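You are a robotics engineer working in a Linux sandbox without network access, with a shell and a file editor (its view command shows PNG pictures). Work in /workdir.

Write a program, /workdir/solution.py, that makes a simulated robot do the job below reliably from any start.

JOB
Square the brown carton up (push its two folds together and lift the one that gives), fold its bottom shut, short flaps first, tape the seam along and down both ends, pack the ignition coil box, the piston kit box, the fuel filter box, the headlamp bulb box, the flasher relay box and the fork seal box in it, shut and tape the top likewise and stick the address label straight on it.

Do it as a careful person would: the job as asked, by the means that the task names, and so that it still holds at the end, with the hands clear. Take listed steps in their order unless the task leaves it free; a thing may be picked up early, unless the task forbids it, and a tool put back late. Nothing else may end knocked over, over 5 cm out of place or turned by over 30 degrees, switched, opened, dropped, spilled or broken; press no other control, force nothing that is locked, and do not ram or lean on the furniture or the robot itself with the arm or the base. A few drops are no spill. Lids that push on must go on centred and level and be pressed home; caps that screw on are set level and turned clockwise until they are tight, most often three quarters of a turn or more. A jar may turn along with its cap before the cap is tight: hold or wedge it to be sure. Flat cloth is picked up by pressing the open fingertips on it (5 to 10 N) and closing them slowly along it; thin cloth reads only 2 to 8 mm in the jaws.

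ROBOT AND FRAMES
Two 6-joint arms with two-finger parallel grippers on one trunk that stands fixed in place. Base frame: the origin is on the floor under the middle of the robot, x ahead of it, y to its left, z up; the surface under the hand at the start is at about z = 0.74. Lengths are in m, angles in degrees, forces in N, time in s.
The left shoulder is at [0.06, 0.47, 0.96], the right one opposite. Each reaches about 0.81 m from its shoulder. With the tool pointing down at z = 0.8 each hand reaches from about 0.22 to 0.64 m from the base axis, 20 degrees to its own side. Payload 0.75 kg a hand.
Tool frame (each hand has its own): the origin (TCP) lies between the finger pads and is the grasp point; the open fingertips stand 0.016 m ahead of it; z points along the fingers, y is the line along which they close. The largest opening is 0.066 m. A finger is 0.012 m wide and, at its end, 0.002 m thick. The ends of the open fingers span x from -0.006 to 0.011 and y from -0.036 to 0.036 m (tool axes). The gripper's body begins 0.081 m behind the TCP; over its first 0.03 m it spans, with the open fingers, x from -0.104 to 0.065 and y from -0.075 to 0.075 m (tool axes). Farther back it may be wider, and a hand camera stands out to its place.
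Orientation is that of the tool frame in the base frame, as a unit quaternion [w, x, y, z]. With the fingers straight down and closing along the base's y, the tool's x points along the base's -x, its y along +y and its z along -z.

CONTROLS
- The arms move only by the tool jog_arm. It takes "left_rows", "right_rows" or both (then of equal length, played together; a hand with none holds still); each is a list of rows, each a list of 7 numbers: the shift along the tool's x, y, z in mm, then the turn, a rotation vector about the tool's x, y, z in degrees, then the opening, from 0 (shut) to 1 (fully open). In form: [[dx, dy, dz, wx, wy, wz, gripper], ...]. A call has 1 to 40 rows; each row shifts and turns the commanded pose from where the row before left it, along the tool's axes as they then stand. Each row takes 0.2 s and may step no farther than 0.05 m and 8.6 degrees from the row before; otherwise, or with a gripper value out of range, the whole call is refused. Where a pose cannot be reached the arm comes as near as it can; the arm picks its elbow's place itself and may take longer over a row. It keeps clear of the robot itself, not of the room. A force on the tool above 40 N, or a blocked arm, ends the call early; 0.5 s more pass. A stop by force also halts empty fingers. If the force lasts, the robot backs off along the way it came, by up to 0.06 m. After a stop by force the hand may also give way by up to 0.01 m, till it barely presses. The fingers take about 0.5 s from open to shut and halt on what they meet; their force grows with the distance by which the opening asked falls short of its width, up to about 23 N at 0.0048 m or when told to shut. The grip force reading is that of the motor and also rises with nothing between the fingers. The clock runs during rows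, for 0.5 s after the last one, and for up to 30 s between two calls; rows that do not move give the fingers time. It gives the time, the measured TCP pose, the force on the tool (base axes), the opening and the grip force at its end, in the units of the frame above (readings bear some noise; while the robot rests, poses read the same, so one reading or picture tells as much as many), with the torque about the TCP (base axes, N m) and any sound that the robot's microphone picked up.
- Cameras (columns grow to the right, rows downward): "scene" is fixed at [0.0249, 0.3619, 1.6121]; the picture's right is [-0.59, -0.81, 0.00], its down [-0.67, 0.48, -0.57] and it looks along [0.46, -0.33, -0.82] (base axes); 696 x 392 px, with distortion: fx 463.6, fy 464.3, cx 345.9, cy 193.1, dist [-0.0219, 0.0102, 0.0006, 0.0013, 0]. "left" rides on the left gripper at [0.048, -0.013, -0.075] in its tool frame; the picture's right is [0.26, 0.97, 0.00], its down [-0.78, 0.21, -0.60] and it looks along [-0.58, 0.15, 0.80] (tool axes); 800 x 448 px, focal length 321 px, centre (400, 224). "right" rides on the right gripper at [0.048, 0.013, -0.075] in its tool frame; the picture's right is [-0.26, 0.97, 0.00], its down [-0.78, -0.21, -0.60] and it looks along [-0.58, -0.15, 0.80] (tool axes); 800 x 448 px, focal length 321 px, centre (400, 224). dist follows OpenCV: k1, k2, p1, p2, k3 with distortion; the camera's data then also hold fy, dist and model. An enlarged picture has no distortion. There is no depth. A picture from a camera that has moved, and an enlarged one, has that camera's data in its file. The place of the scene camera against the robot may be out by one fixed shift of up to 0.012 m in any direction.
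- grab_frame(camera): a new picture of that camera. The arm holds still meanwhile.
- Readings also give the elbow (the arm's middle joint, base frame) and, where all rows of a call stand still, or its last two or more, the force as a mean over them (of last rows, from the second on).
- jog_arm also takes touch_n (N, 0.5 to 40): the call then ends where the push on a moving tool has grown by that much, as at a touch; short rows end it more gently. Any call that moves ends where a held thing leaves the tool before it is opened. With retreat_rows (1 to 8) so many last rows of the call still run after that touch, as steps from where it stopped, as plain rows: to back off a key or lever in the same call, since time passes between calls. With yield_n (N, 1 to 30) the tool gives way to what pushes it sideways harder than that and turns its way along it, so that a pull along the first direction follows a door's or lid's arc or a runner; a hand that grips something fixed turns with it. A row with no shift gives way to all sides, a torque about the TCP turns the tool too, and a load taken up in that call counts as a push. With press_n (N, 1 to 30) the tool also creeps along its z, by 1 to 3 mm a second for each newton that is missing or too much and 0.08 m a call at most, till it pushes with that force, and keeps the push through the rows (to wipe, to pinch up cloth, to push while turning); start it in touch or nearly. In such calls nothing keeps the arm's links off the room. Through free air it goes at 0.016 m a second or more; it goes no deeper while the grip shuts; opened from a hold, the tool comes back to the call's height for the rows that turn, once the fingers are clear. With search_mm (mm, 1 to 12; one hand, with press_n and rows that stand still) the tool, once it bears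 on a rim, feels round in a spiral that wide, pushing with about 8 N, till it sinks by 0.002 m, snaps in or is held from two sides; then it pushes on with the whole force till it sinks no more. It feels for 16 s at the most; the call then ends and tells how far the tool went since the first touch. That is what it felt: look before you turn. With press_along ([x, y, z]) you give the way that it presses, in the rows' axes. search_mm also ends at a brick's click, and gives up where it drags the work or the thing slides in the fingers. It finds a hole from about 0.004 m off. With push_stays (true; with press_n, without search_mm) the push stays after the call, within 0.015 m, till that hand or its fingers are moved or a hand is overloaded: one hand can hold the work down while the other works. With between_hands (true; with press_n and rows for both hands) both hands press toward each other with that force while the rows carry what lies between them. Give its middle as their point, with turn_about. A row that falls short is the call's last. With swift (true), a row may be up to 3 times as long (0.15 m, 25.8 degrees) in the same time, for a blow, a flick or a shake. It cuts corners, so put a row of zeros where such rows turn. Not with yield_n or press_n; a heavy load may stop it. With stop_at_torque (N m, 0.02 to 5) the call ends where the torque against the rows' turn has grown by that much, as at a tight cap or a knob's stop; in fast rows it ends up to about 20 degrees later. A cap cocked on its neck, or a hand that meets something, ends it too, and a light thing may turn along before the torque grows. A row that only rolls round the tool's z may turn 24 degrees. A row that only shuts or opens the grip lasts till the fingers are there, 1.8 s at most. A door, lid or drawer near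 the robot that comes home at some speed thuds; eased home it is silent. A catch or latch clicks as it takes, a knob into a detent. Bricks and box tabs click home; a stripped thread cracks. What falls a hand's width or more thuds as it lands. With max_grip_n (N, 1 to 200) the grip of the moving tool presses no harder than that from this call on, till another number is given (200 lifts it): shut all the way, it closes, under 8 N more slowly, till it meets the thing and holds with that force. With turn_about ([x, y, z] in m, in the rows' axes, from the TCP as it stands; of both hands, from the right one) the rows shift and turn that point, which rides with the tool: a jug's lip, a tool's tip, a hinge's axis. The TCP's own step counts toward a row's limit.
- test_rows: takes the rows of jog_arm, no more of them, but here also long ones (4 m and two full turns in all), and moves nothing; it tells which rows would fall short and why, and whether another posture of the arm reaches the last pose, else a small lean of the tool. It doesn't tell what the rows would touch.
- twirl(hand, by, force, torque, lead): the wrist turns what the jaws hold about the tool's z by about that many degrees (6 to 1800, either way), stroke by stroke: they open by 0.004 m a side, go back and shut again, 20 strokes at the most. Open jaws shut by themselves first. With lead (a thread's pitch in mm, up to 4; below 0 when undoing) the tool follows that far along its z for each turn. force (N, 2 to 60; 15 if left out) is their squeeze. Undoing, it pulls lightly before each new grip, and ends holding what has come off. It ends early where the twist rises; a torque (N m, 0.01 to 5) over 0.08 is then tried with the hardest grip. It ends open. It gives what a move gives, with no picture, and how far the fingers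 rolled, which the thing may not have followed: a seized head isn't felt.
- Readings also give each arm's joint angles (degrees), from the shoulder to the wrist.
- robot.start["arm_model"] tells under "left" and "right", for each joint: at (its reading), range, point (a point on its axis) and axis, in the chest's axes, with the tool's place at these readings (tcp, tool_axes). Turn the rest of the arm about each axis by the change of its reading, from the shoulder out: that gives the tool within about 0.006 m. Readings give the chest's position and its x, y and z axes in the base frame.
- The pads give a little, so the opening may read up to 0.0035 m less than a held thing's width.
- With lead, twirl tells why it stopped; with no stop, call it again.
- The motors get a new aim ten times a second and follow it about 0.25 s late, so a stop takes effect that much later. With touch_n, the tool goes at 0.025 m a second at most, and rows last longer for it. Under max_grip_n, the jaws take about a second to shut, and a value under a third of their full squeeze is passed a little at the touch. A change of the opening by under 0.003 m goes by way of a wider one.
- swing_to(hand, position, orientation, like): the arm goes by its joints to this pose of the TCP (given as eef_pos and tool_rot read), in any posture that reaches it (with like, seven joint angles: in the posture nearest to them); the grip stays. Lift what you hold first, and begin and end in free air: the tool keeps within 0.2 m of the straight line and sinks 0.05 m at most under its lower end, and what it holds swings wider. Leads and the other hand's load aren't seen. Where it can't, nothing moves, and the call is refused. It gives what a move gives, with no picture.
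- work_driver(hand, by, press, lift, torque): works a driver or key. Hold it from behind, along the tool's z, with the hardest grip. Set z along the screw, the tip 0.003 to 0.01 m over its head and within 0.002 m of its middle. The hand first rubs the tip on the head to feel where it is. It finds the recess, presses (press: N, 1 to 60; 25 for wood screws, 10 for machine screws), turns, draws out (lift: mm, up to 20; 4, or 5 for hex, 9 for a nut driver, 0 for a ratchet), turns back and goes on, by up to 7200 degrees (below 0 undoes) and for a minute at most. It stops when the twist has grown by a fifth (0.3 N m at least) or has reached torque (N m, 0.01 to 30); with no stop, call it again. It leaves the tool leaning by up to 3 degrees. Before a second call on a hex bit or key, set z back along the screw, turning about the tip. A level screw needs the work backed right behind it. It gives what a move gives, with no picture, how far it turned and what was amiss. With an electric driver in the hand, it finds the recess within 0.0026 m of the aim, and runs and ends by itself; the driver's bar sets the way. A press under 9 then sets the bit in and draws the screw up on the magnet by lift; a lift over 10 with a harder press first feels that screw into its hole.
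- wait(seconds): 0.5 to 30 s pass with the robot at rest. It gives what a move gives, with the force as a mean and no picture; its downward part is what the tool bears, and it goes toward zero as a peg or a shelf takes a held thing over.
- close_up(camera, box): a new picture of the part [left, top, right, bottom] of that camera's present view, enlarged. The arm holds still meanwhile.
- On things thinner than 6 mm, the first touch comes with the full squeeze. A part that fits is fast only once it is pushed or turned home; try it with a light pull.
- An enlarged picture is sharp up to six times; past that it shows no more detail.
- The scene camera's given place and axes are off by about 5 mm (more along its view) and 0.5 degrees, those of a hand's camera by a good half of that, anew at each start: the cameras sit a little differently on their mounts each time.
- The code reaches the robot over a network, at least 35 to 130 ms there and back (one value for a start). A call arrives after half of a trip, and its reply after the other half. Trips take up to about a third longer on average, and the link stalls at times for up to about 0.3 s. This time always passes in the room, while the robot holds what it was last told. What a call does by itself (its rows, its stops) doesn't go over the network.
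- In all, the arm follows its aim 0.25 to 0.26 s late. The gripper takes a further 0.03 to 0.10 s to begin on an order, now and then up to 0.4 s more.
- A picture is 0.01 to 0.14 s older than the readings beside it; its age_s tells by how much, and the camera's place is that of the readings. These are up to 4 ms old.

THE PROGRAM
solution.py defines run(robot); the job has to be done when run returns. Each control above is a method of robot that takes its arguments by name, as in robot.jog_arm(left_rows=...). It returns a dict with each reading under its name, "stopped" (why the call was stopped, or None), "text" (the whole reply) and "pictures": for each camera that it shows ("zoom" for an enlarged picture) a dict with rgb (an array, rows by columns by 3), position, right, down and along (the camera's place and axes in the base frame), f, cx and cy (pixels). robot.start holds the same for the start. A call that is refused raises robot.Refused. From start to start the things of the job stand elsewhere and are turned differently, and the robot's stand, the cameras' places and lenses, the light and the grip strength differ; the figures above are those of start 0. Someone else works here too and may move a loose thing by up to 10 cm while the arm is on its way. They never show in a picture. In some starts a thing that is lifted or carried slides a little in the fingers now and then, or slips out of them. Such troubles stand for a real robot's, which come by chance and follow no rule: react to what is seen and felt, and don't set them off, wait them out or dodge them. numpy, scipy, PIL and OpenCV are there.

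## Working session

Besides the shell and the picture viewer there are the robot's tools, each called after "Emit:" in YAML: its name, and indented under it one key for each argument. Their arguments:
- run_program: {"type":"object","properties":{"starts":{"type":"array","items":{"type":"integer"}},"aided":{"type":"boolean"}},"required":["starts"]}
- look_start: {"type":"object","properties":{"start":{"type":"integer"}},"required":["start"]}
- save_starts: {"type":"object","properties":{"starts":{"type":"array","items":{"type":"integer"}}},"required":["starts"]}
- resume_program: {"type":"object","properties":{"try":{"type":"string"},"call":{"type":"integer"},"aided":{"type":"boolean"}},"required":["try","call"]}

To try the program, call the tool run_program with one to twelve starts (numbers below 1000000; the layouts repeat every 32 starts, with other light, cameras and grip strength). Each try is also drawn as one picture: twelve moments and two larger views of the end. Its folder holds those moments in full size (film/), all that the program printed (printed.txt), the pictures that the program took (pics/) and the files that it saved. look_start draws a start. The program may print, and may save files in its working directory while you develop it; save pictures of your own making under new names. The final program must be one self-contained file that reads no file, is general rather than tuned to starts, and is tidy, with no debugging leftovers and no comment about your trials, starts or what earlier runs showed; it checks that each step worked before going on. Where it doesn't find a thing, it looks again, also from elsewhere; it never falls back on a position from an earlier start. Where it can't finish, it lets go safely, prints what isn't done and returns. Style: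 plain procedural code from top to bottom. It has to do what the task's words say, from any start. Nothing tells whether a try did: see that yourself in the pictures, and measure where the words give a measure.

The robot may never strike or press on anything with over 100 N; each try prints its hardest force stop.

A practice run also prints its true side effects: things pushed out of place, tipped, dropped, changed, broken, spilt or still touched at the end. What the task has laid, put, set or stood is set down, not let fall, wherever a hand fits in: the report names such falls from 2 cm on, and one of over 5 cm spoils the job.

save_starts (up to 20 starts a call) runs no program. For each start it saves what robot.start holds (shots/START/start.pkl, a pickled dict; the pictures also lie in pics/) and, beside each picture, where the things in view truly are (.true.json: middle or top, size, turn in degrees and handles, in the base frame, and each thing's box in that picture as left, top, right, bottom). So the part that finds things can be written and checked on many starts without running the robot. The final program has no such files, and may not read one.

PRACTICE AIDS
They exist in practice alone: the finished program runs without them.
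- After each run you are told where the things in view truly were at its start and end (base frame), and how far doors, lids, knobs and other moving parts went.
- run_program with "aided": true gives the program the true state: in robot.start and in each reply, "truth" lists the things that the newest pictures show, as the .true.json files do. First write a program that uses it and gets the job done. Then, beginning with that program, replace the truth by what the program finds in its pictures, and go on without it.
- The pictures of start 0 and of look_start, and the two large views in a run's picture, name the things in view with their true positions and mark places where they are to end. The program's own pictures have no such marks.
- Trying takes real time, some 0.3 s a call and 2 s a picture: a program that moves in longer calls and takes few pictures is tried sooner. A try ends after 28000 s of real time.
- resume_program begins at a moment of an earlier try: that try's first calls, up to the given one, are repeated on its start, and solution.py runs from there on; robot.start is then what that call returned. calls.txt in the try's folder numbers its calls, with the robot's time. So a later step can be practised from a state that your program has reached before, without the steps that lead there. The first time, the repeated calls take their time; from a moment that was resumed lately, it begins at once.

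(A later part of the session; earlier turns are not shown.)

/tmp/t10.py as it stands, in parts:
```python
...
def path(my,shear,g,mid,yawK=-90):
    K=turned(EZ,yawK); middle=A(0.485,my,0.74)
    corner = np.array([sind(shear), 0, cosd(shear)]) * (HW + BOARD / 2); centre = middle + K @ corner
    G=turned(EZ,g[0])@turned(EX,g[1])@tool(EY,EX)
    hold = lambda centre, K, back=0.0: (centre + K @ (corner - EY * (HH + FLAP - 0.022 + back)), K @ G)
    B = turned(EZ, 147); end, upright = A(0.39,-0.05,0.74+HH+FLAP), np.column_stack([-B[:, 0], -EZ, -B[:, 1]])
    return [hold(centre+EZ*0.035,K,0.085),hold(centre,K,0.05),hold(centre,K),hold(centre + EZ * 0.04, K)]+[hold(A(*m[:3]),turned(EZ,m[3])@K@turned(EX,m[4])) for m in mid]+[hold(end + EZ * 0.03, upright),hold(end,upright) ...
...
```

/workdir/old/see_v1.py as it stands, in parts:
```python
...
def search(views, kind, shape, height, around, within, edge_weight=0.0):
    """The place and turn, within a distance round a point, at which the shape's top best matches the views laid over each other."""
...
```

```bash
cd /workdir && for r in runs/081_start* runs/083_start* runs/080_start*; do echo "== $r"; grep -E 'at handle|light grip|drooped|jaws|SLIPPED gun|check tape|TROUBLE|locate tape' $r/log.txt | cut -c1-170 | sed -e 's/l e\[[^w]*w[0-9]* //' ; done | head -230
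```

```text
== runs/081_start10
435 locate tape gun 1.82 0.98 (2,2,0.6)
441 at handle r e[-1 -1 -2] F[0 0 4] w43 ([0.437, 0.004, 0.866], 147.0, 90) rb90 rw87 fb90 bb90 lb90
445 light grip r e[-2 -1 -3] F[-1 -1 7] w22 ([0.437, 0.004, 0.866], 147.0, 90) rb90 rw87 fb90 bb90 lb90
448 drooped hh[-27   2 -21] incl 46 pry -1 r e[-2 1 -4] F[-1 -1 6] w22 ([0.437, 0.004, 0.866], 147.0, 90) rb90 rw87 fb90 bb90 lb90
== runs/081_start12
438 locate tape gun 1.8 0.98 (-4,-4,-0.3)
446 at handle r e[-1 0 -1] F[-3 -1 7] w43 ([0.43, 0.013, 0.866], 150.0, 90) rb90 rw87 fb90 bb90 lb90
449 light grip r e[-2 -1 -3] F[-4 -1 11] w22 ([0.43, 0.013, 0.866], 150.0, 90) rb90 rw87 fb90 bb90 lb90
452 drooped hh[-22  -6 -23] incl 45 pry -1 r e[-3 0 -2] F[-2 0 5] w22 ([0.43, 0.013, 0.866], 150.0, 90) rb90 rw87 fb90 bb90 lb90
467 jaws 0.66 [44.06  -0.001 -0.001] hh[-27   5 -18] incl 44 pry -0
1053 locate tape gun 1.82 0.98 (-3,-4,-0.2)
1061 at handle r e[-1 0 0] F[-2 -1 3] w43 ([0.432, 0.018, 0.792], -35.0, 90) lt90 ft90 bt90 rt90 rb89
1064 light grip r e[-1 0 -2] F[-2 -1 9] w22 ([0.432, 0.018, 0.792], -35.0, 90) lt90 ft90 bt90 rt90 rb89
1068 drooped hh[-23  -6 -24] incl 45 pry -1 r e[-3 0 -4] F[-1 0 6] w22 ([0.432, 0.018, 0.792], -35.0, 90) lt90 ft90 bt90 rt90 rb89
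1082 jaws 0.67 [44.75  -0.003 -0.001] hh[-29   5 -19] incl 45 pry -1
== runs/081_start17
178 locate tape gun 1.79 0.98 (6,-2,-0.4)
188 at handle r e[-1 -1 0] F[1 1 -1] w43 ([0.46, 0.05, 0.742], -90.0, 0) rw2
192 light grip r e[-2 -1 -2] F[-1 0 5] w22 ([0.46, 0.05, 0.742], -90.0, 0) rw2
195 drooped hh[-27  -2 -19] incl 46 pry -1 r e[-1 -1 -3] F[0 0 4] w22 ([0.46, 0.05, 0.742], -90.0, 0) rw2
245 locate tape gun 1.79 0.98 (6,-2,0.3)
250 at handle r e[0 -1 0] F[0 1 0] w43 ([0.46, 0.05, 0.742], -90.0, 0) rw2
254 light grip r e[-1 -1 -1] F[-1 -1 3] w22 ([0.46, 0.05, 0.742], -90.0, 0) rw2
257 drooped hh[-29  -2 -19] incl 46 pry -0 r e[-2 1 -3] F[1 0 3] w22 ([0.46, 0.05, 0.742], -90.0, 0) rw2
308 locate tape gun 1.78 0.98 (5,-2,0.0)
312 at handle r e[0 -2 0] F[0 0 1] w43 ([0.46, 0.05, 0.742], -90.0, 0) rw2
316 light grip r e[-2 -2 -3] F[-1 -1 7] w22 ([0.46, 0.05, 0.742], -90.0, 0) rw2
319 drooped hh[-25  -3 -19] incl 46 pry -0 r e[-2 1 -3] F[2 0 3] w22 ([0.46, 0.05, 0.742], -90.0, 0) rw2
370 locate tape gun 1.8 0.98 (5,-2,0.2)
375 at handle r e[-1 -1 0] F[0 0 0] w43 ([0.46, 0.05, 0.742], -90.0, 0) rw2
378 light grip r e[-1 0 0] F[0 -1 1] w22 ([0.46, 0.05, 0.742], -90.0, 0) rw2
381 drooped hh[-29  -2 -18] incl 47 pry -1 r e[-1 1 -2] F[1 0 3] w22 ([0.46, 0.05, 0.742], -90.0, 0) rw2
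432 locate tape gun 1.78 0.98 (5,-3,0.2)
437 at handle r e[0 -1 1] F[1 1 -3] w43 ([0.46, 0.05, 0.742], -90.0, 0) rw2
440 light grip r e[-1 -1 -1] F[0 0 2] w22 ([0.46, 0.05, 0.742], -90.0, 0) rw2
444 drooped hh[-28  -2 -19] incl 46 pry -1 r e[-2 2 -2] F[2 0 1] w22 ([0.46, 0.05, 0.742], -90.0, 0) rw2
494 locate tape gun 1.78 0.98 (5,-1,-0.5)
499 at handle r e[0 -1 -1] F[-1 0 2] w43 ([0.46, 0.05, 0.742], -90.0, 0) rw2
503 light grip r e[-1 -1 -1] F[-1 -1 4] w22 ([0.46, 0.05, 0.742], -90.0, 0) rw2
506 drooped hh[-27  -3 -19] incl 45 pry -1 r e[-2 1 -2] F[1 0 2] w22 ([0.46, 0.05, 0.742], -90.0, 0) rw2
== runs/081_start18
434 locate tape gun 1.74 0.98 (2,3,0.4)
440 at handle r e[-3 -1 2] F[1 0 -5] w43 ([0.429, 0.003, 0.866], 149.0, 90) rb90 fb90 rw88 bb90 lb90
444 light grip r e[-4 -1 0] F[1 0 0] w22 ([0.429, 0.003, 0.866], 149.0, 90) rb90 fb90 rw88 bb90 lb90
447 drooped hh[-29   2 -20] incl 48 pry -1 r e[-5 -1 -3] F[-1 -1 6] w22 ([0.429, 0.003, 0.866], 149.0, 90) rb90 fb90 rw88 bb90 lb90
461 jaws 0.65 [45.5   -0.001 -0.   ] hh[-25   3 -23] incl 47 pry -1
1052 locate tape gun 1.77 0.98 (1,2,0.9)
1058 at handle r e[-2 -1 0] F[-2 -1 2] w43 ([0.433, 0.009, 0.792], -36.0, 90) lt90 ft90 bt90 lb89 rt90 rw88 rb89
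1062 light grip r e[-3 -1 -2] F[-3 -2 8] w22 ([0.433, 0.009, 0.792], -36.0, 90) lt90 ft90 bt90 lb89 rt90 rb89 rw88
1065 drooped hh[-27   2 -24] incl 45 pry -0 r e[-5 -1 -2] F[0 0 4] w22 ([0.433, 0.009, 0.792], -36.0, 90) lt90 ft90 bt90 lb89 rt90 rb89 rw88
1079 jaws 0.66 [44.43  -0.002 -0.002] hh[-24   3 -27] incl 45 pry -1
== runs/081_start3
433 locate tape gun 1.72 0.98 (-1,1,-0.2)
440 at handle r e[-3 1 0] F[0 -1 2] w43 ([0.435, 0.006, 0.866], 150.0, 90) rb90 rw87 bb90 fb90 lb90
444 light grip r e[-3 1 -2] F[-1 -2 8] w22 ([0.435, 0.006, 0.866], 150.0, 90) rb90 rw87 bb90 fb90 lb90
447 drooped hh[-24   1 -20] incl 45 pry -0 r e[-3 1 -1] F[1 0 1] w22 ([0.435, 0.006, 0.866], 150.0, 90) rb90 rw87 bb90 fb90 lb90
460 jaws 0.69 [45.75  -0.    -0.002] hh[-22  -1 -21] incl 45 pry -1
1036 locate tape gun 1.87 0.98 (-2,1,0.4)
1044 at handle r e[-1 -1 1] F[0 0 -1] w43 ([0.435, 0.014, 0.792], -36.0, 90) lt90 ft90 bt90 lb89 fb90 rt90
1047 light grip r e[-2 -1 -1] F[-1 0 4] w22 ([0.435, 0.014, 0.792], -36.0, 90) lt90 ft90 bt90 lb89 fb90 rt90
1050 drooped hh[-25   1 -19] incl 46 pry -0 r e[-2 0 -1] F[1 0 0] w22 ([0.435, 0.014, 0.792], -36.0, 90) lt90 ft90 bt90 lb89 fb90 rt90
1064 jaws 0.7 [46.25  -0.    -0.003] hh[-24  -1 -20] incl 46 pry -1
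== runs/081_start4
175 locate tape gun 1.84 0.98 (1,2,1.0)
186 at handle r e[-1 0 -2] F[-1 -1 5] w43 ([0.435, 0.054, 0.742], -103.0, 0) rw2
189 light grip r e[-3 0 -4] F[-2 -1 11] w22 ([0.435, 0.054, 0.742], -103.0, 0) rw2
192 drooped hh[-23   1 -22] incl 45 pry -1 r e[-1 0 -3] F[0 0 5] w22 ([0.435, 0.054, 0.742], -103.0, 0) rw2
243 locate tape gun 1.77 0.99 (1,2,1.3)
249 at handle r e[-1 0 0] F[0 0 0] w43 ([0.435, 0.054, 0.742], -103.0, 0) rw2
252 light grip r e[-1 -1 -2] F[0 0 4] w22 ([0.435, 0.054, 0.742], -103.0, 0) rw2
256 drooped hh[-26   1 -22] incl 45 pry -1 r e[-1 1 -2] F[1 0 2] w22 ([0.435, 0.054, 0.742], -103.0, 0) rw2
306 locate tape gun 1.78 0.99 (2,2,1.4)
312 at handle r e[-1 -1 -1] F[-1 0 3] w42 ([0.435, 0.054, 0.742], -103.0, 0) rw2
315 light grip r e[-3 -2 -3] F[-1 0 8] w22 ([0.435, 0.054, 0.742], -103.0, 0) rw2
318 drooped hh[-25   1 -23] incl 46 pry -1 r e[-3 0 -3] F[0 0 5] w22 ([0.435, 0.054, 0.742], -103.0, 0) rw2
369 locate tape gun 1.76 0.99 (1,1,1.3)
375 at handle r e[0 -1 0] F[0 0 1] w42 ([0.435, 0.054, 0.742], -103.0, 0) rw2
378 light grip r e[-2 -1 -2] F[-2 -1 8] w22 ([0.435, 0.054, 0.742], -103.0, 0) rw2
381 drooped hh[-25   1 -22] incl 45 pry -1 r e[-2 1 -2] F[-1 -1 4] w22 ([0.435, 0.054, 0.742], -103.0, 0) rw2
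432 locate tape gun 1.74 0.99 (1,1,1.1)
438 at handle r e[-1 -1 0] F[0 0 1] w42 ([0.435, 0.054, 0.742], -103.0, 0) rw2
442 light grip r e[-1 -1 -2] F[-2 -1 8] w22 ([0.435, 0.054, 0.742], -103.0, 0) rw2
445 drooped hh[-25   1 -22] incl 46 pry -1 r e[-2 1 -3] F[0 -1 4] w22 ([0.435, 0.054, 0.742], -103.0, 0) rw2
496 locate tape gun 1.75 0.99 (0,1,1.1)
502 at handle r e[-1 -1 0] F[0 0 1] w43 ([0.435, 0.054, 0.742], -103.0, 0) rw2
505 light grip r e[-3 -2 -3] F[-1 -1 8] w22 ([0.435, 0.054, 0.742], -103.0, 0) rw2
508 drooped hh[-24   1 -20] incl 47 pry -1 r e[-2 0 -3] F[0 0 4] w22 ([0.435, 0.054, 0.742], -103.0, 0) rw2
== runs/081_start6
423 locate tape gun 1.79 0.98 (3,1,1.2)
430 at handle r e[2 -2 -1] F[-1 0 4] w43 ([0.434, 0.005, 0.866], 147.0, 90) rb90 rw87 fb90 bb90 lb90
433 light grip r e[-1 -2 -3] F[-2 0 8] w22 ([0.434, 0.005, 0.866], 147.0, 90) rb90 rw87 fb90 bb90 lb90
436 drooped hh[-28   1 -22] incl 46 pry -1 r e[-4 -1 -3] F[0 0 5] w22 ([0.434, 0.005, 0.866], 147.0, 90) rb90 rw87 fb90 bb90 lb90
450 jaws 0.68 [45.25  -0.003 -0.001] hh[-24   0 -24] incl 46 pry -1
1028 locate tape gun 1.8 0.98 (3,2,1.1)
1035 at handle r e[0 -1 0] F[-1 -1 2] w43 ([0.429, 0.013, 0.792], -35.0, 90) lt90 ft90 bt90 lb89 fb90 rt90 rb89
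1039 light grip r e[-1 -1 -2] F[-2 -1 7] w22 ([0.429, 0.013, 0.792], -35.0, 90) lt90 ft90 bt90 lb89 fb90 rt90 rb89
1042 drooped hh[-29   1 -22] incl 47 pry -1 r e[-2 1 -4] F[1 0 5] w22 ([0.429, 0.013, 0.792], -35.0, 90) lt90 ft90 bt90 lb89 fb90 rt90 rb89
1055 jaws 0.71 [45.71  -0.002 -0.002] hh[-23   1 -23] incl 47 pry -1
== runs/081_start7
175 locate tape gun 1.88 0.96 (-6,-3,0.1)
186 at handle r e[-2 1 1] F[0 0 -1] w43 ([0.46, 0.05, 0.742], -90.0, 0) 
189 light grip r e[-3 -1 -1] F[-1 0 4] w22 ([0.46, 0.05, 0.742], -90.0, 0) 
192 drooped hh[-25  -5 -20] incl 46 pry -1 r e[-3 0 -3] F[0 0 5] w22 ([0.46, 0.05, 0.742], -90.0, 0) 
245 locate tape gun 1.84 0.96 (-7,-3,0.1)
252 at handle r e[-1 -1 0] F[-1 -1 2] w43 ([0.46, 0.05, 0.742], -90.0, 0) 
256 light grip r e[-2 -1 -3] F[-1 -1 9] w22 ([0.46, 0.05, 0.742], -90.0, 0) 
259 drooped hh[-23  -5 -23] incl 45 pry -0 r e[-2 0 -3] F[0 0 5] w22 ([0.46, 0.05, 0.742], -90.0, 0) 
312 locate tape gun 1.84 0.96 (-8,-4,0.5)
318 at handle r e[-1 1 -1] F[0 -1 2] w43 ([0.46, 0.05, 0.742], -90.0, 0) 
322 light grip r e[-2 0 -3] F[-1 -1 8] w22 ([0.46, 0.05, 0.742], -90.0, 0) 
325 drooped hh[-23  -5 -22] incl 46 pry -1 r e[-3 0 -4] F[0 0 6] w22 ([0.46, 0.05, 0.742], -90.0, 0) 
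378 locate tape gun 1.86 0.96 (-7,-4,0.5)
385 at handle r e[-1 1 -3] F[-1 -2 9] w43 ([0.46, 0.05, 0.742], -90.0, 0) 
388 light grip r e[-1 -1 -5] F[-4 -2 18] w22 ([0.46, 0.05, 0.742], -90.0, 0) 
392 drooped hh[-21  -5 -25] incl 44 pry -1 r e[-3 -1 -4] F[-1 -1 7] w22 ([0.46, 0.05, 0.742], -90.0, 0) 
445 locate tape gun 1.83 0.96 (-7,-4,0.6)
452 at handle r e[0 -1 -3] F[-1 -1 9] w43 ([0.46, 0.05, 0.742], -90.0, 0) 
455 light grip r e[-1 -1 -5] F[-3 -2 16] w22 ([0.46, 0.05, 0.742], -90.0, 0) 
458 drooped hh[-21  -5 -25] incl 45 pry -1 r e[-2 0 -3] F[2 0 3] w22 ([0.46, 0.05, 0.742], -90.0, 0) 
512 locate tape gun 1.83 0.97 (-8,-4,0.7)
518 at handle r e[-3 1 2] F[1 -1 -4] w43 ([0.46, 0.05, 0.742], -90.0, 0) 
522 light grip r e[-3 0 0] F[1 0 1] w22 ([0.46, 0.05, 0.742], -90.0, 0) 
525 drooped hh[-24  -5 -20] incl 46 pry -0 r e[-3 0 -3] F[1 0 4] w22 ([0.46, 0.05, 0.742], -90.0, 0) 
659 TROUBLE the piston kit box cannot be picked up
756 TROUBLE the fuel filter box cannot be picked up
865 TROUBLE the flasher relay box cannot be picked up
940 TROUBLE the headlamp bulb box cannot be picked up
1004 TROUBLE the ignition coil box cannot be picked up
1117 TROUBLE the piston kit box cannot be picked up
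1215 TROUBLE the fuel filter box cannot be picked up
1323 TROUBLE the flasher relay box cannot be picked up
1398 TROUBLE the headlamp bulb box cannot be picked up
1462 TROUBLE the ignition coil box cannot be picked up
1574 TROUBLE the piston kit box cannot be picked up
1672 TROUBLE the fuel filter box cannot be picked up
1780 TROUBLE the flasher relay box cannot be picked up
1856 TROUBLE the headlamp bulb box cannot be picked up
1919 TROUBLE the ignition coil box cannot be picked up
== runs/083_start11
431 locate tape gun 1.5 0.98 (3,3,1.0)
438 check tape gun 0.0 1.49 [-5.  0.] (-1,3,0.0)
441 at handle r e[0 -2 0] F[1 1 -1] w43 ([0.433, 0.0, 0.866], 150.0, 90) rb90 rw88 fb90 bb90 lb90
445 light grip r e[-1 -2 -2] F[-1 -1 5] w22 ([0.433, 0.0, 0.866], 150.0, 90) rb90 rw88 fb90 bb90 lb90
448 drooped hh[-29   3 -21] incl 46 pry -1 r e[-3 0 -3] F[1 0 4] w22 ([0.433, 0.0, 0.866], 150.0, 90) rb90 rw88 fb90 bb90 lb90
461 jaws 0.65 [46.06  -0.003 -0.   ] hh[-21  -2 -26] incl 46 pry -1
1123 locate tape gun 1.46 0.98 (2,3,0.8)
1130 check tape gun 0.0 1.45 [-5.  0.] (-3,3,0.0)
1133 at handle r e[0 -1 0] F[0 0 1] w43 ([0.432, 0.007, 0.792], -37.0, 90) lt90 ft90 bt90 lb89 rt90 bb90 rb89
1136 light grip r e[-1 -2 -2] F[0 0 4] w22 ([0.432, 0.007, 0.792], -37.0, 90) lt90 ft90 bt90 lb89 rt90 bb90 rb89
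1139 drooped hh[-29   4 -20] incl 47 pry -0 r e[-3 -1 -4] F[0 0 6] w22 ([0.432, 0.007, 0.792], -37.0, 90) lt90 ft90 bt90 lb89 rt90 bb90 rb89
1153 jaws 0.66 [47.  0. -0.] hh[-19  -1 -23] incl 47 pry -0
1266 TROUBLE the label is not found [('stick_label', 1670), ('take_label', 1619), ('see_label', 968), ('locate', 954)]
== runs/083_start13
438 locate tape gun 1.71 0.98 (-7,0,0.9)
446 check tape gun 0.0 1.59 [-5. -1.] (-12,-1,1.0)
449 at handle r e[-2 -1 -2] F[-1 0 6] w43 ([0.445, 0.001, 0.866], 148.0, 90) rb90 rw87 fb90 bb90 lb90
452 light grip r e[-2 -1 -3] F[-3 -2 12] w22 ([0.445, 0.001, 0.866], 148.0, 90) rb90 rw87 fb90 bb90 lb90
456 drooped hh[-49   5 115] incl 89 pry -10 r e[-2 1 -4] F[-1 -1 6] w26 ([0.445, 0.001, 0.866], 148.0, 90) rb90 rw87 fb90 bb90 lb90
458 SLIPPED gun [ 0.46  -0.299  0.907]
466 locate tape gun 1.81 0.98 (-6,0,0.8)
471 check tape gun 0.0 1.18 [-6. -1.] (-12,2,1.0)
473 at handle r e[-1 0 -2] F[-3 -2 8] w43 ([0.445, 0.001, 0.866], 148.0, 90) rb90 rw87 fb90 bb90 lb90
477 light grip r e[-2 -1 -4] F[-2 -1 10] w22 ([0.445, 0.001, 0.866], 148.0, 90) rb90 rw87 fb90 bb90 lb90
481 SLIPPED gun [ 0.494 -0.333  0.893]
489 locate tape gun 1.73 0.98 (-7,1,0.9)
493 check tape gun 0.0 1.25 [-6.  0.] (-12,4,0.0)
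496 at handle r e[0 0 0] F[1 0 0] w43 ([0.445, 0.002, 0.866], 148.0, 90) rb90 rw87 fb90 bb90 lb90
500 light grip r e[-1 0 -2] F[1 0 3] w22 ([0.445, 0.002, 0.866], 148.0, 90) rb90 rw87 fb90 bb90 lb90
503 drooped hh[-21  -5 -24] incl 45 pry -1 r e[-2 3 -3] F[0 -1 4] w22 ([0.445, 0.002, 0.866], 148.0, 90) rb90 rw87 fb90 bb90 lb90
515 jaws 0.66 [44.63  -0.003 -0.002] hh[-29  -6 -22] incl 45 pry -1
1146 locate tape gun 1.73 0.98 (-8,-0,0.4)
1154 check tape gun 0.0 1.61 [-4. -1.] (-11,-1,0.0)
1157 at handle r e[-2 -2 -1] F[-1 0 4] w43 ([0.445, 0.013, 0.792], -35.0, 90) lt90 ft90 bt90 rt90 rb89 rw87
1160 light grip r e[-3 -2 -3] F[-1 -1 9] w22 ([0.445, 0.013, 0.792], -35.0, 90) lt90 ft90 bt90 rt90 rb89 rw87
1164 drooped hh[-16   0 -23] incl 45 pry -0 r e[-4 0 -2] F[1 0 3] w22 ([0.445, 0.013, 0.792], -35.0, 90) lt90 ft90 bt90 rt90 rb89 rw87
1178 jaws 0.69 [45.06  -0.    -0.003] hh[-27  -5 -20] incl 45 pry -0
== runs/083_start14
425 locate tape gun 1.78 0.98 (-8,0,0.0)
433 check tape gun 0.0 1.71 [-1.  0.] (-9,0,0.0)
436 at handle r e[-3 -2 0] F[-1 0 3] w43 ([0.448, -0.005, 0.866], 149.0, 90) rb90 rw88 fb90 bb90 lb90
439 light grip r e[-4 -1 -2] F[-2 -1 8] w22 ([0.448, -0.005, 0.866], 149.0, 90) rb90 rw88 fb90 bb90 lb90
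442 drooped hh[-18   2 -17] incl 47 pry -0 r e[-5 1 -2] F[1 0 3] w22 ([0.448, -0.005, 0.866], 149.0, 90) rb90 rw88 fb90 bb90 lb90
456 jaws 0.67 [33.13   0.001 -0.002] hh[-17  -8 -22] incl 32 pry -1
456 TROUBLE right hand cannot reach [ 0.588 -0.191  1.132] [[-0.55, -0.56, -0.61], [-0.81, 0.52, 0.26], [0.17, 0.64, -0.75]] None [('tape_shut', 1512), ('with_gun', 1400)
== runs/083_start15
418 locate tape gun 1.75 0.98 (-7,-1,-0.5)
425 check tape gun 0.0 1.64 [-4.  0.] (-11,-1,-2.0)
428 at handle r e[-1 -1 0] F[-1 0 1] w43 ([0.441, 0.002, 0.866], 150.0, 90) rb90 rw87 bb90 fb90 lb90
431 light grip r e[-2 0 -2] F[-1 -1 6] w22 ([0.441, 0.002, 0.866], 150.0, 90) rb90 rw87 bb90 fb90 lb90
436 SLIPPED gun [ 0.455 -0.32   0.871]
444 locate tape gun 1.84 0.97 (-7,-0,0.0)
448 check tape gun 0.0 1.66 [-4.  0.] (-11,-0,-1.0)
451 at handle r e[-1 -1 0] F[0 0 1] w43 ([0.442, 0.003, 0.866], 150.0, 90) rb90 rw87 bb90 fb90 lb90
454 light grip r e[-2 0 -2] F[-1 -1 5] w22 ([0.442, 0.003, 0.866], 150.0, 90) rb90 rw87 bb90 fb90 lb90
457 drooped hh[-18  -1 -22] incl 46 pry 0 r e[-2 0 -2] F[1 0 2] w22 ([0.442, 0.003, 0.866], 150.0, 90) rb90 rw87 bb90 fb90 lb90
471 jaws 0.68 [40.12   0.001  0.001] hh[-23  -2 -23] incl 40 pry -1
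471 TROUBLE right hand cannot reach [ 0.594 -0.179  1.13 ] [[-0.52, -0.54, -0.66], [-0.83, 0.49, 0.26], [0.18, 0.68, -0.71]] None [('tape_shut', 1512), ('with_gun', 1400)
== runs/083_start16
521 locate tape gun 1.79 0.98 (0,1,0.8)
528 check tape gun 0.0 1.71 [-4.  0.] (-3,0,-1.0)
531 at handle r e[-1 -1 -1] F[-1 -1 4] w43 ([0.443, 0.002, 0.866], 149.0, 90) rb90 fb90 rw88 bb90 lb90
534 light grip r e[-2 -1 -3] F[-2 -1 8] w22 ([0.443, 0.002, 0.866], 149.0, 90) rb90 fb90 rw88 bb90 lb90
539 SLIPPED gun [ 0.484 -0.335  0.91 ]
547 locate tape gun 1.84 0.98 (-1,1,0.2)
552 check tape gun 0.0 1.4 [-4.  0.] (-4,2,-1.0)
554 at handle r e[0 0 0] F[1 0 0] w43 ([0.443, 0.004, 0.866], 149.0, 90) rb90 fb90 rw88 bb90 lb90
558 light grip r e[-1 -1 -1] F[0 0 2] w22 ([0.443, 0.004, 0.866], 149.0, 90) rb90 fb90 rw88 bb90 lb90
561 drooped hh[-25   0 -19] incl 47 pry -1 r e[-2 2 -4] F[-1 -1 5] w22 ([0.443, 0.004, 0.866], 149.0, 90) rb90 fb90 rw88 bb90 lb90
574 jaws 0.65 [43.56  -0.001 -0.001] hh[-21  -4 -20] incl 44 pry -1
574 TROUBLE right hand cannot reach [ 0.607 -0.187  1.109] [[-0.58, -0.5, -0.65], [-0.8, 0.49, 0.34], [0.15, 0.72, -0.68]] None [('tape_shut', 1512), ('with_gun', 1400), 
== runs/083_start19
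433 locate tape gun 1.79 0.98 (0,2,0.8)
440 check tape gun 0.0 1.53 [-4. -1.] (-3,1,1.0)
443 at handle r e[-1 1 1] F[2 0 -4] w43 ([0.433, 0.007, 0.866], 149.0, 90) rb90 bb90 fb90 rw88 lb90
446 light grip r e[-2 1 0] F[1 0 0] w22 ([0.433, 0.007, 0.866], 149.0, 90) rb90 bb90 fb90 rw88 lb90
449 drooped hh[-29   3 -23] incl 47 pry -1 r e[-2 1 -2] F[3 0 1] w22 ([0.433, 0.007, 0.866], 149.0, 90) rb90 bb90 fb90 rw88 lb90
463 jaws 0.7 [42.     0.004 -0.003] hh[-18   2 -25] incl 41 pry -0
463 TROUBLE right hand cannot reach [ 0.594 -0.179  1.119] [[-0.55, -0.53, -0.65], [-0.82, 0.49, 0.3], [0.16, 0.7, -0.7]] None [('tape_shut', 1512), ('with_gun', 1400), (
== runs/083_start2
529 locate tape gun 1.06 0.96 (-4,-3,0.5)
537 check tape gun 0.0 1.69 [-2.  0.] (-6,-3,-1.0)
540 at handle r e[-3 1 -2] F[-2 -2 7] w43 ([0.446, 0.007, 0.866], 146.0, 90) rb90 bb90 rw87 fb90 lb90
543 light grip r e[-3 0 -4] F[-2 -2 10] w22 ([0.446, 0.007, 0.866], 146.0, 90) rb90 bb90 rw87 fb90 lb90
546 drooped hh[-20  -6 -20] incl 47 pry -1 r e[-4 2 -4] F[1 0 4] w22 ([0.446, 0.007, 0.866], 146.0, 90) rb90 bb90 rw87 fb90 lb90
561 jaws 0.68 [37.25   0.002  0.   ] hh[-19   1 -20] incl 38 pry -0
561 TROUBLE right hand cannot reach [ 0.594 -0.194  1.121] [[-0.6, -0.53, -0.6], [-0.78, 0.54, 0.3], [0.17, 0.65, -0.74]] None [('tape_shut', 1512), ('with_gun', 1400), (
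== runs/083_start9
445 locate tape gun 1.81 0.97 (-2,1,0.6)
453 check tape gun 0.0 1.58 [-4. -1.] (-6,0,1.0)
```

```bash
cd /workdir && ls runs/083_start13 | grep -v jpg; grep -n -B2 -A3 'SLIPPED gun' runs/083_start1[356]/log.txt | cut -c1-260; diff <(sed -n '/^def take_gun/,/^def put_gun_back/p' src_081/tape.py) <(sed -n '/^def take_gun/,/^def put_gun_back/p' src/tape.py); for r in runs/07[4-9]_start*; do echo "$r $(grep -E ' jaws ' $r/log.txt | sed -e 's/.*hh/hh/' | tr '\n' '|')"; done
```

```text
calls.txt
ck_find_the_things.pkl
ck_fold_its_bottom_shut.pkl
ck_pack_the_flasher_relay_box.pkl
ck_pack_the_fork_seal_box.pkl
ck_pack_the_fuel_filter_box.pkl
ck_pack_the_headlamp_bulb_box.pkl
ck_pack_the_ignition_coil_box.pkl
ck_pack_the_piston_kit_box.pkl
ck_shut_its_top.pkl
ck_square_the_carton_up.pkl
ck_stick_the_label_on_straight.pkl
ck_tape_its_bottom.pkl
ck_tape_its_top.pkl
ck_turn_it_over.pkl
film
film.png
log.txt
pics
printed.txt
solution.py
views.pkl
runs/083_start13/log.txt-63-456 drooped hh[-49   5 115] incl 89 pry -10 l e[1 3 -1] F[2 -4 -22] w40 r e[-2 1 -4] F[-1 -1 6] w26 ([0.445, 0.001, 0.866], 148.0, 90) rb90 rw87 fb90 bb90 lb90
runs/083_start13/log.txt-64-457 stopped stopped in row 2 (right hand): the held thing left the tool; the commanded pose is now the measured one
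runs/083_start13/log.txt:65:458 SLIPPED gun [ 0.46  -0.299  0.907]
runs/083_start13/log.txt-66-458    red tape gun {'centre': [0.492, -0.313, 0.769], 'yaw': -29.0, 'tilt': 0, 'foot_top_z': [0.74, 0.798], 'handles': [[0.402, -0.283, 0.769]]}
runs/083_start13/log.txt-67-466 locate tape gun 1.81 0.98 (-6,0,0.8)
runs/083_start13/log.txt-68-471 check tape gun 0.0 1.18 [-6. -1.] (-12,2,1.0)
--
runs/083_start13/log.txt-70-477 light grip l e[1 3 -1] F[2 -4 -21] w40 r e[-2 -1 -4] F[-2 -1 10] w22 ([0.445, 0.001, 0.866], 148.0, 90) rb90 rw87 fb90 bb90 lb90
runs/083_start13/log.txt-71-477 DROP tape gun 11 13
runs/083_start13/log.txt:72:481 SLIPPED gun [ 0.494 -0.333  0.893]
runs/083_start13/log.txt-73-481    red tape gun {'centre': [0.508, -0.331, 0.769], 'yaw': -38.0, 'tilt': 0, 'foot_top_z': [0.74, 0.798], 'handles': [[0.424, -0.288, 0.769]]}
runs/083_start13/log.txt-74-489 locate tape gun 1.73 0.98 (-7,1,0.9)
runs/083_start13/log.txt-75-493 check tape gun 0.0 1.25 [-6.  0.] (-12,4,0.0)
--
runs/083_start15/log.txt-62-431 light grip l e[-1 2 -1] F[3 -5 -22] w40 r e[-2 0 -2] F[-1 -1 6] w22 ([0.441, 0.002, 0.866], 150.0, 90) rb90 rw87 bb90 fb90 lb90
runs/083_start15/log.txt-63-434 stopped stopped in row 11 (right hand): the held thing left the tool; the commanded pose is now the measured one
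runs/083_start15/log.txt:64:436 SLIPPED gun [ 0.455 -0.32   0.871]
runs/083_start15/log.txt-65-436    red tape gun {'centre': [0.467, -0.317, 0.769], 'yaw': 3.0, 'tilt': 0, 'foot_top_z': [0.74, 0.798], 'handles': [[0.375, -0.339, 0.769]]}
runs/083_start15/log.txt-66-444 locate tape gun 1.84 0.97 (-7,-0,0.0)
runs/083_start15/log.txt-67-448 check tape gun 0.0 1.66 [-4.  0.] (-11,-0,-1.0)
--
runs/083_start16/log.txt-69-534 light grip l e[1 2 -1] F[1 -2 -20] w40 r e[-2 -1 -3] F[-2 -1 8] w22 ([0.443, 0.002, 0.866], 149.0, 90) rb90 fb90 rw88 bb90 lb90
runs/083_start16/log.txt-70-538 stopped stopped in row 13 (right hand): the held thing left the tool; the commanded pose is now the measured one
runs/083_start16/log.txt:71:539 SLIPPED gun [ 0.484 -0.335  0.91 ]
runs/083_start16/log.txt-72-539    red tape gun {'centre': [0.509, -0.305, 0.769], 'yaw': -15.0, 'tilt': 0, 'foot_top_z': [0.74, 0.798], 'handles': [[0.415, -0.296, 0.769]]}
runs/083_start16/log.txt-73-547 locate tape gun 1.84 0.98 (-1,1,0.2)
runs/083_start16/log.txt-74-552 check tape gun 0.0 1.4 [-4.  0.] (-4,2,-1.0)
2,14c2,23
<     S['gun place'] = see_gun()
<     in_jaws = IN_JAWS
<     swing(right=(*about_the_nose(0, in_jaws, 0.1), 1))
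<     move(right=(*about_the_nose(0, in_jaws), 0.65), speed=0.1)
<     rep('at handle') #dev
<     grip(right=0, rows=7, max_grip_n=9)
<     rep('light grip') #dev
<     move(right=[about_the_nose(a, in_jaws) for a in np.linspace(0, DROOP, 7)], speed=0.08)
<     gun_in_hand(); rep('drooped ' + S['inhand']) #dev
<     grip(right=0, rows=4, max_grip_n=200)
<     move(right=about_the_nose(DROOP, in_jaws, 0.06), speed=0.08)
<     S['hanging'] = np.array([DROOP, 0.0, 0.0])
<     carry_gun(0)
---
>     """Held lightly, the gun sags till its handle rests against the palm; then the jaws hold it fast."""
>     for attempt in range(4):
>         lying = see_gun()
>         S.setdefault('gun home', (lying, S['where']['tape gun']))
>         at = lambda droop, lift=0.0: about_the_nose(lying, droop, IN_JAWS, lift)
>         swing(right=[(*at(0, 0.1), 1), at(0), at(DROOP, 0.06)])
>         move(right=at(0, 0.05), speed=0.1)
>         if not has_moved('tape gun', 'right', *lying, 0.003 * attempt) and move(right=(*at(0), 0.65), speed=0.025, touch_n=15):
>             rep('at handle') #dev
>             grip(right=0, rows=7, max_grip_n=9)
>             rep('light grip') #dev
>             if abs(S['reply']['right_grip_width'] - THINGS['tape gun'][2]) < 0.004:
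>                 S['held']['right'], S['hanging'] = 'tape gun', np.array([SLANT, 0.0, 0.0])
>                 move(right=[at(droop) for droop in np.linspace(0, DROOP, 7)], speed=0.08)
>                 gun_in_hand(); rep('drooped ' + S['inhand']) #dev
>                 grip(right=0, rows=4, max_grip_n=200)
>                 move(right=at(DROOP, 0.06), speed=0.08)
>                 carry_gun(0)
>                 return
>             grip(right=0.65, rows=4, max_grip_n=200)
>         move(right=at(0, 0.1), speed=0.1)
>     raise Trouble('the tape gun cannot be picked up')
runs/074_start17 
runs/075_start0 
runs/075_start1 
runs/075_start16 
runs/075_start2 
runs/075_start3 
runs/075_start4 
runs/075_start5 
runs/075_start8 
runs/076_start17 
runs/076_start3 
runs/076_start4 
runs/077_start12 
runs/077_start17 
runs/077_start3 
runs/077_start4 
runs/078_start0 
runs/078_start1 
runs/078_start12 
runs/078_start17 
runs/078_start3 
runs/078_start5 
runs/079_start0 
```

```bash
cd /workdir && sed -n '/^def take_gun/,/^def put_gun_back/p' src_081/tape.py; grep -E 'at handle|light grip|drooped|jaws|SLIPPED gun|check tape|TROUBLE|locate tape' runs/083_start9/log.txt | cut -c1-120; head -c 1500 runs/083_start13/calls.txt; grep -n "grasp_force\|Grip force" -r runs/083_start13/*.txt | head
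```

```text
def take_gun():
    S['gun place'] = see_gun()
    in_jaws = IN_JAWS
    swing(right=(*about_the_nose(0, in_jaws, 0.1), 1))
    move(right=(*about_the_nose(0, in_jaws), 0.65), speed=0.1)
    rep('at handle') #dev
    grip(right=0, rows=7, max_grip_n=9)
    rep('light grip') #dev
    move(right=[about_the_nose(a, in_jaws) for a in np.linspace(0, DROOP, 7)], speed=0.08)
    gun_in_hand(); rep('drooped ' + S['inhand']) #dev
    grip(right=0, rows=4, max_grip_n=200)
    move(right=about_the_nose(DROOP, in_jaws, 0.06), speed=0.08)
    S['hanging'] = np.array([DROOP, 0.0, 0.0])
    carry_gun(0)

def put_gun_back():
445 locate tape gun 1.81 0.97 (-2,1,0.6)
453 check tape gun 0.0 1.58 [-4. -1.] (-6,0,1.0)
456 at handle l e[-1 0 0] F[1 -2 -21] w40 r e[-1 0 -1] F[-1 -1 6] w43 ([0.434, 0.007, 0.866], 149.0, 90) rb90 rw87 bb90 
460 light grip l e[-1 0 0] F[1 -2 -21] w40 r e[-2 0 -3] F[-2 -1 9] w22 ([0.434, 0.008, 0.866], 149.0, 90) rb90 rw87 bb90
463 drooped hh[-23   1 -22] incl 46 pry -1 l e[-1 0 0] F[2 -3 -21] w40 r e[-2 1 -2] F[1 0 3] w22 ([0.434, 0.008, 0.866],
478 jaws 0.68 [45.31  -0.003 -0.002] hh[-24  -3 -23] incl 46 pry -1
1178 locate tape gun 1.78 0.97 (-2,1,1.1)
1187 check tape gun 0.0 1.63 [-4.  0.] (-6,1,1.0)
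1190 at handle l e[-1 2 -3] F[1 -2 -19] w40 r e[0 -1 0] F[-2 0 2] w43 ([0.438, 0.013, 0.792], -35.0, 90) lt90 ft90 bt90 
1193 light grip l e[-1 2 -2] F[2 -3 -20] w40 r e[0 -2 -2] F[-2 0 6] w22 ([0.438, 0.013, 0.792], -35.0, 90) lt90 ft90 bt9
1196 drooped hh[-24   1 -22] incl 45 pry -1 l e[-1 2 -3] F[2 -4 -21] w40 r e[-1 0 -3] F[0 0 4] w22 ([0.438, 0.013, 0.792
1211 jaws 0.69 [44.94  -0.005 -0.003] hh[-25  -3 -23] incl 45 pry -1
1 0.8 s swing_to
2 1.6 s swing_to
3 6.3 s jog_arm
4 12.2 s jog_arm
5 13.3 s wait
6 13.4 s grab_frame
7 19.0 s jog_arm
8 20.1 s wait
9 20.2 s grab_frame
10 26.6 s jog_arm
11 27.7 s wait
12 27.8 s grab_frame
13 29.3 s jog_arm
14 30.4 s wait
15 30.5 s grab_frame
16 36.0 s jog_arm
17 37.1 s wait
18 37.2 s grab_frame
19 42.5 s jog_arm
20 43.6 s wait
21 43.7 s grab_frame
22 49.5 s jog_arm
23 50.7 s wait
24 50.8 s grab_frame
25 51.8 s jog_arm
26 52.9 s wait
27 53.0 s grab_frame
28 54.9 s jog_arm
29 56.0 s wait
30 56.1 s grab_frame
31 59.8 s jog_arm
32 60.9 s wait
33 61.0 s grab_frame
34 65.0 s jog_arm
35 66.1 s wait
36 66.2 s grab_frame
37 72.1 s jog_arm
38 73.2 s wait
39 73.3 s grab_frame
40 81.9 s jog_arm
41 88.0 s jog_arm
42 89.1 s wait
43 89.2 s grab_frame
44 94.0 s jog_arm
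45 95.2 s wait
46 95.3 s grab_frame
47 101.7 s jog_arm
48 102.8 s wait
49 102.9 s grab_frame
50 104.4 s jog_arm
51 105.5 s wait
52 105.6 s grab_frame
53 111.1 s jog_arm
54 112.2 s wait
55 112.3 s grab_frame
56 117.7 s jog_arm
57 118.8 s wait
58 118.9 s grab_frame
59 124.6 s jog_arm
60 125.7 s wait
61 125.8 s grab_frame
62 126.8 s jog_arm
63 128.0 s wait
64 128.1 s grab_frame
65 129.9 s jog_arm
66 131.0 s wait
67 131.1 s grab_frame
68 134.6 s jog_arm
69 135.7 s wait
70 135.8 s grab_frame
71 139.8 s jog_arm
72 140.9 s wait
73 141.1 s grab_frame
74 146.9 s jog_arm
75 148.0 s wait
76 148.1 s grab_frame
77 156.7 s jog_arm
78 177.2 s jog_arm
79 178.3 s wait
80 178.4 s grab_frame
81 180.4 s jog_arm
82 181.6 s wait
8
```

```bash
cd /workdir && python3 - <<'E'
import re,glob,os
for r in sorted(glob.glob('runs/0[5-8]*_start*')):
    f=r+'/log.txt'
    if not os.path.exists(f): continue
    seq=[];last=None
    for l in open(f):
        m=re.search(r'incl (-?\d+)',l)
        t=l.split(' ')[0]
        if m:
            v=int(m.group(1))
            if last is None or abs(v-last)>2 or 'drooped' in l: seq.append('%s:%s%d'%(t,'D' if 'drooped' in l else '',v)); last=v
        if 'left the tool' in l or 'DROP' in l or 'SLIPPED' in l: seq.append('%s:%s'%(t,'LEFT' if 'left the' in l else 'DROP' if 'DROP' in l else 'S '+l.split()[2]))
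    if seq: print(r[5:],' '.join(seq)[:260])
E
```

```text
050_start3 114:LEFT
053_start3 210:42 250:45 254:52
055_start3 201:42
056_start3 211:43 227:52 236:62 240:65 250:76 255:71
057_start3 211:42 228:52 242:55 250:58
058_start3 211:42 252:46
059_start3 252:46
061_start3 608:D47 637:50
062_start3 621:46 639:49 665:52
063_start3 621:47
064_start3 621:47 633:50 646:55 651:60 656:68 662:73
065_start3 638:50
068_start3 632:D44 710:47
069_start3 646:48 688:51 690:55 691:61
070_start3 734:D50 795:D50 853:D49 856:41
078_start0 421:D48 481:51 485:54
078_start1 445:D49 539:52
078_start12 454:D50 530:53
078_start17 457:D49 569:52
078_start3 446:D49
078_start5 436:D50
080_start10 451:D48 510:45 520:42
080_start12 458:D49
080_start17 462:LEFT 464:LEFT
080_start18 451:D50 482:47 1054:D49
080_start3 451:D49 518:46
080_start4 451:D49 1089:D50 1100:43
080_start6 437:D49 1012:D49
080_start7 463:D50 1080:D48
081_start10 448:D46 458:LEFT
081_start12 452:D45 1068:D45
081_start17 195:D46 221:42 257:D46 283:43 319:D46 345:41 381:D47 407:39 444:D46 470:37 506:D45 532:36
081_start18 447:D48 471:45 1065:D45 1122:41
081_start3 447:D45 1050:D46 1105:42
081_start4 192:D45 256:D45 318:D46 381:D45 445:D46 508:D47
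081_start6 436:D46 1042:D47
081_start7 192:D46 259:D45 325:D46 392:D44 458:D45 525:D46
082_start10 448:D47 464:LEFT
083_start11 448:D46 491:43 782:DROP 787:S headlamp 931:DROP 937:S fork 1139:D47
083_start13 456:D89 457:LEFT 458:S gun 477:DROP 481:S gun 503:D45 1164:D45
083_start14 442:D47 455:32
083_start15 434:LEFT 436:S gun 457:D46 470:40
083_start16 538:LEFT 539:S gun 561:D47 573:44
083_start19 449:D47 462:42
083_start2 546:D47 560:38
083_start9 463:D46 496:43 840:DROP 844:S ignition 944:DROP 949:S fork 1196:D45
```

```bash
cd /workdir && sed -n '1,400p' runs/081_start17/log.txt | awk '$1>=190 && $1<=350' | cut -c1-200; echo; awk '$1>=190 && $1<=240' runs/081_start4/log.txt | cut -c1-200; ls exp | tail -5; cat exp/e55.py 2>/dev/null | head -60
```

```text
192 light grip l e[-5 1 0] F[4 -1 -1] w66 r e[-2 -1 -2] F[-1 0 5] w22 ([0.46, 0.05, 0.742], -90.0, 0) rw2
195 drooped hh[-27  -2 -19] incl 46 pry -1 l e[-5 1 0] F[4 -1 -1] w66 r e[-1 -1 -3] F[0 0 4] w22 ([0.46, 0.05, 0.742], -90.0, 0) rw2
221 GUN hh[-23  -2 -22] incl 42 pry -0 | hh[-17   2 -23] incl 43 pry -1 | hh[-18   3 -24] incl 43 pry -1
236 stopped stopped in row 7 (right hand): the force on the tool changed by as much as was asked; the commanded pose now lies on the row's line, as far along as t
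241 gun back l e[-5 1 0] F[4 -1 -1] w66 r e[1 -1 -1] F[-2 0 3] w43 ([0.46, 0.05, 0.742], -90.0, 0) rw2
241    red tape gun {'centre': [0.455, -0.279, 0.769], 'yaw': -7.0, 'tilt': 0, 'foot_top_z': [0.74, 0.798], 'handles': [[0.36, -0.285, 0.769]]}
245 locate tape gun 1.79 0.98 (6,-2,0.3)
250 at handle l e[-4 1 0] F[3 -1 -1] w66 r e[0 -1 0] F[0 1 0] w43 ([0.46, 0.05, 0.742], -90.0, 0) rw2
254 light grip l e[-4 1 0] F[3 -1 -1] w66 r e[-1 -1 -1] F[-1 -1 3] w22 ([0.46, 0.05, 0.742], -90.0, 0) rw2
257 drooped hh[-29  -2 -19] incl 46 pry -0 l e[-4 1 0] F[3 0 0] w66 r e[-2 1 -3] F[1 0 3] w22 ([0.46, 0.05, 0.742], -90.0, 0) rw2
283 GUN hh[-26  -2 -22] incl 43 pry 0 | hh[-14   2 -20] incl 40 pry -2 | hh[-14   3 -22] incl 40 pry -1
298 stopped stopped in row 7 (right hand): the force on the tool changed by as much as was asked; the commanded pose now lies on the row's line, as far along as t
303 gun back l e[-4 0 -1] F[3 0 0] w66 r e[1 1 0] F[-1 -1 1] w43 ([0.46, 0.05, 0.742], -90.0, 0) rw2
303    red tape gun {'centre': [0.46, -0.28, 0.769], 'yaw': -7.0, 'tilt': 0, 'foot_top_z': [0.74, 0.798], 'handles': [[0.365, -0.285, 0.769]]}
308 locate tape gun 1.78 0.98 (5,-2,0.0)
312 at handle l e[-4 0 -1] F[3 0 0] w66 r e[0 -2 0] F[0 0 1] w43 ([0.46, 0.05, 0.742], -90.0, 0) rw2
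316 light grip l e[-4 0 -1] F[3 0 0] w66 r e[-2 -2 -3] F[-1 -1 7] w22 ([0.46, 0.05, 0.742], -90.0, 0) rw2
319 drooped hh[-25  -3 -19] incl 46 pry -0 l e[-4 0 -1] F[3 0 0] w66 r e[-2 1 -3] F[2 0 3] w22 ([0.46, 0.05, 0.742], -90.0, 0) rw2
345 GUN hh[-21  -2 -22] incl 41 pry -0 | hh[-15   2 -24] incl 41 pry -1 | hh[-15   3 -24] incl 41 pry -1

192 drooped hh[-23   1 -22] incl 45 pry -1 l e[-4 1 -1] F[1 0 1] w66 r e[-1 0 -3] F[0 0 5] w22 ([0.435, 0.054, 0.742], -103.0, 0) rw2
218 GUN hh[-24   1 -22] incl 46 pry -1 | hh[-23  -3 -22] incl 46 pry -1 | hh[-22  -2 -22] incl 47 pry -1
233 stopped stopped in row 8 (right hand): the force on the tool changed by as much as was asked; the commanded pose now lies on the row's line, as far along as t
238 gun back l e[-4 1 -1] F[1 0 1] w66 r e[0 1 -1] F[-2 -1 3] w43 ([0.435, 0.054, 0.742], -103.0, 0) rw2
238    red tape gun {'centre': [0.43, -0.301, 0.769], 'yaw': -4.0, 'tilt': 0, 'foot_top_z': [0.74, 0.798], 'handles': [[0.336, -0.313, 0.769]]}
e9.py
lib0.py
lib1.py
lib2.py
lib3.py
def run(robot):
    global send
    restore(robot, '/workdir/runs/081_start10/ck_shut0.pkl')
    take_gun()
    whole = send
    def send(rows, **o):
        n = len(rows['right'])
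        for k in range(0, n, 3):
            r = whole({h: v[k:k + 3] for h, v in rows.items()}, **o)
            if r is not None: return r
            gun_in_hand(); p, R = pose('right'); note(k + 3, n, S['inhand'], p, R[:, 2], S['reply']['right_grip_width'], S['reply']['right_force'], truth().get('red tape gun', {}).get('centre'))
    end = HL + BOARD
    try:
        swing(right=[gun_at(-0.1, 0.04, 0), gun_at(-end - 0.035, -0.04, -25), gun_at(0, 0, 0), gun_at(end, 0, 55)], speed=0.7)
    except Slipped: note('slipped')
    for k in range(5):
        robot.wait(seconds=2); gun_in_hand(); note(S['inhand'])
```

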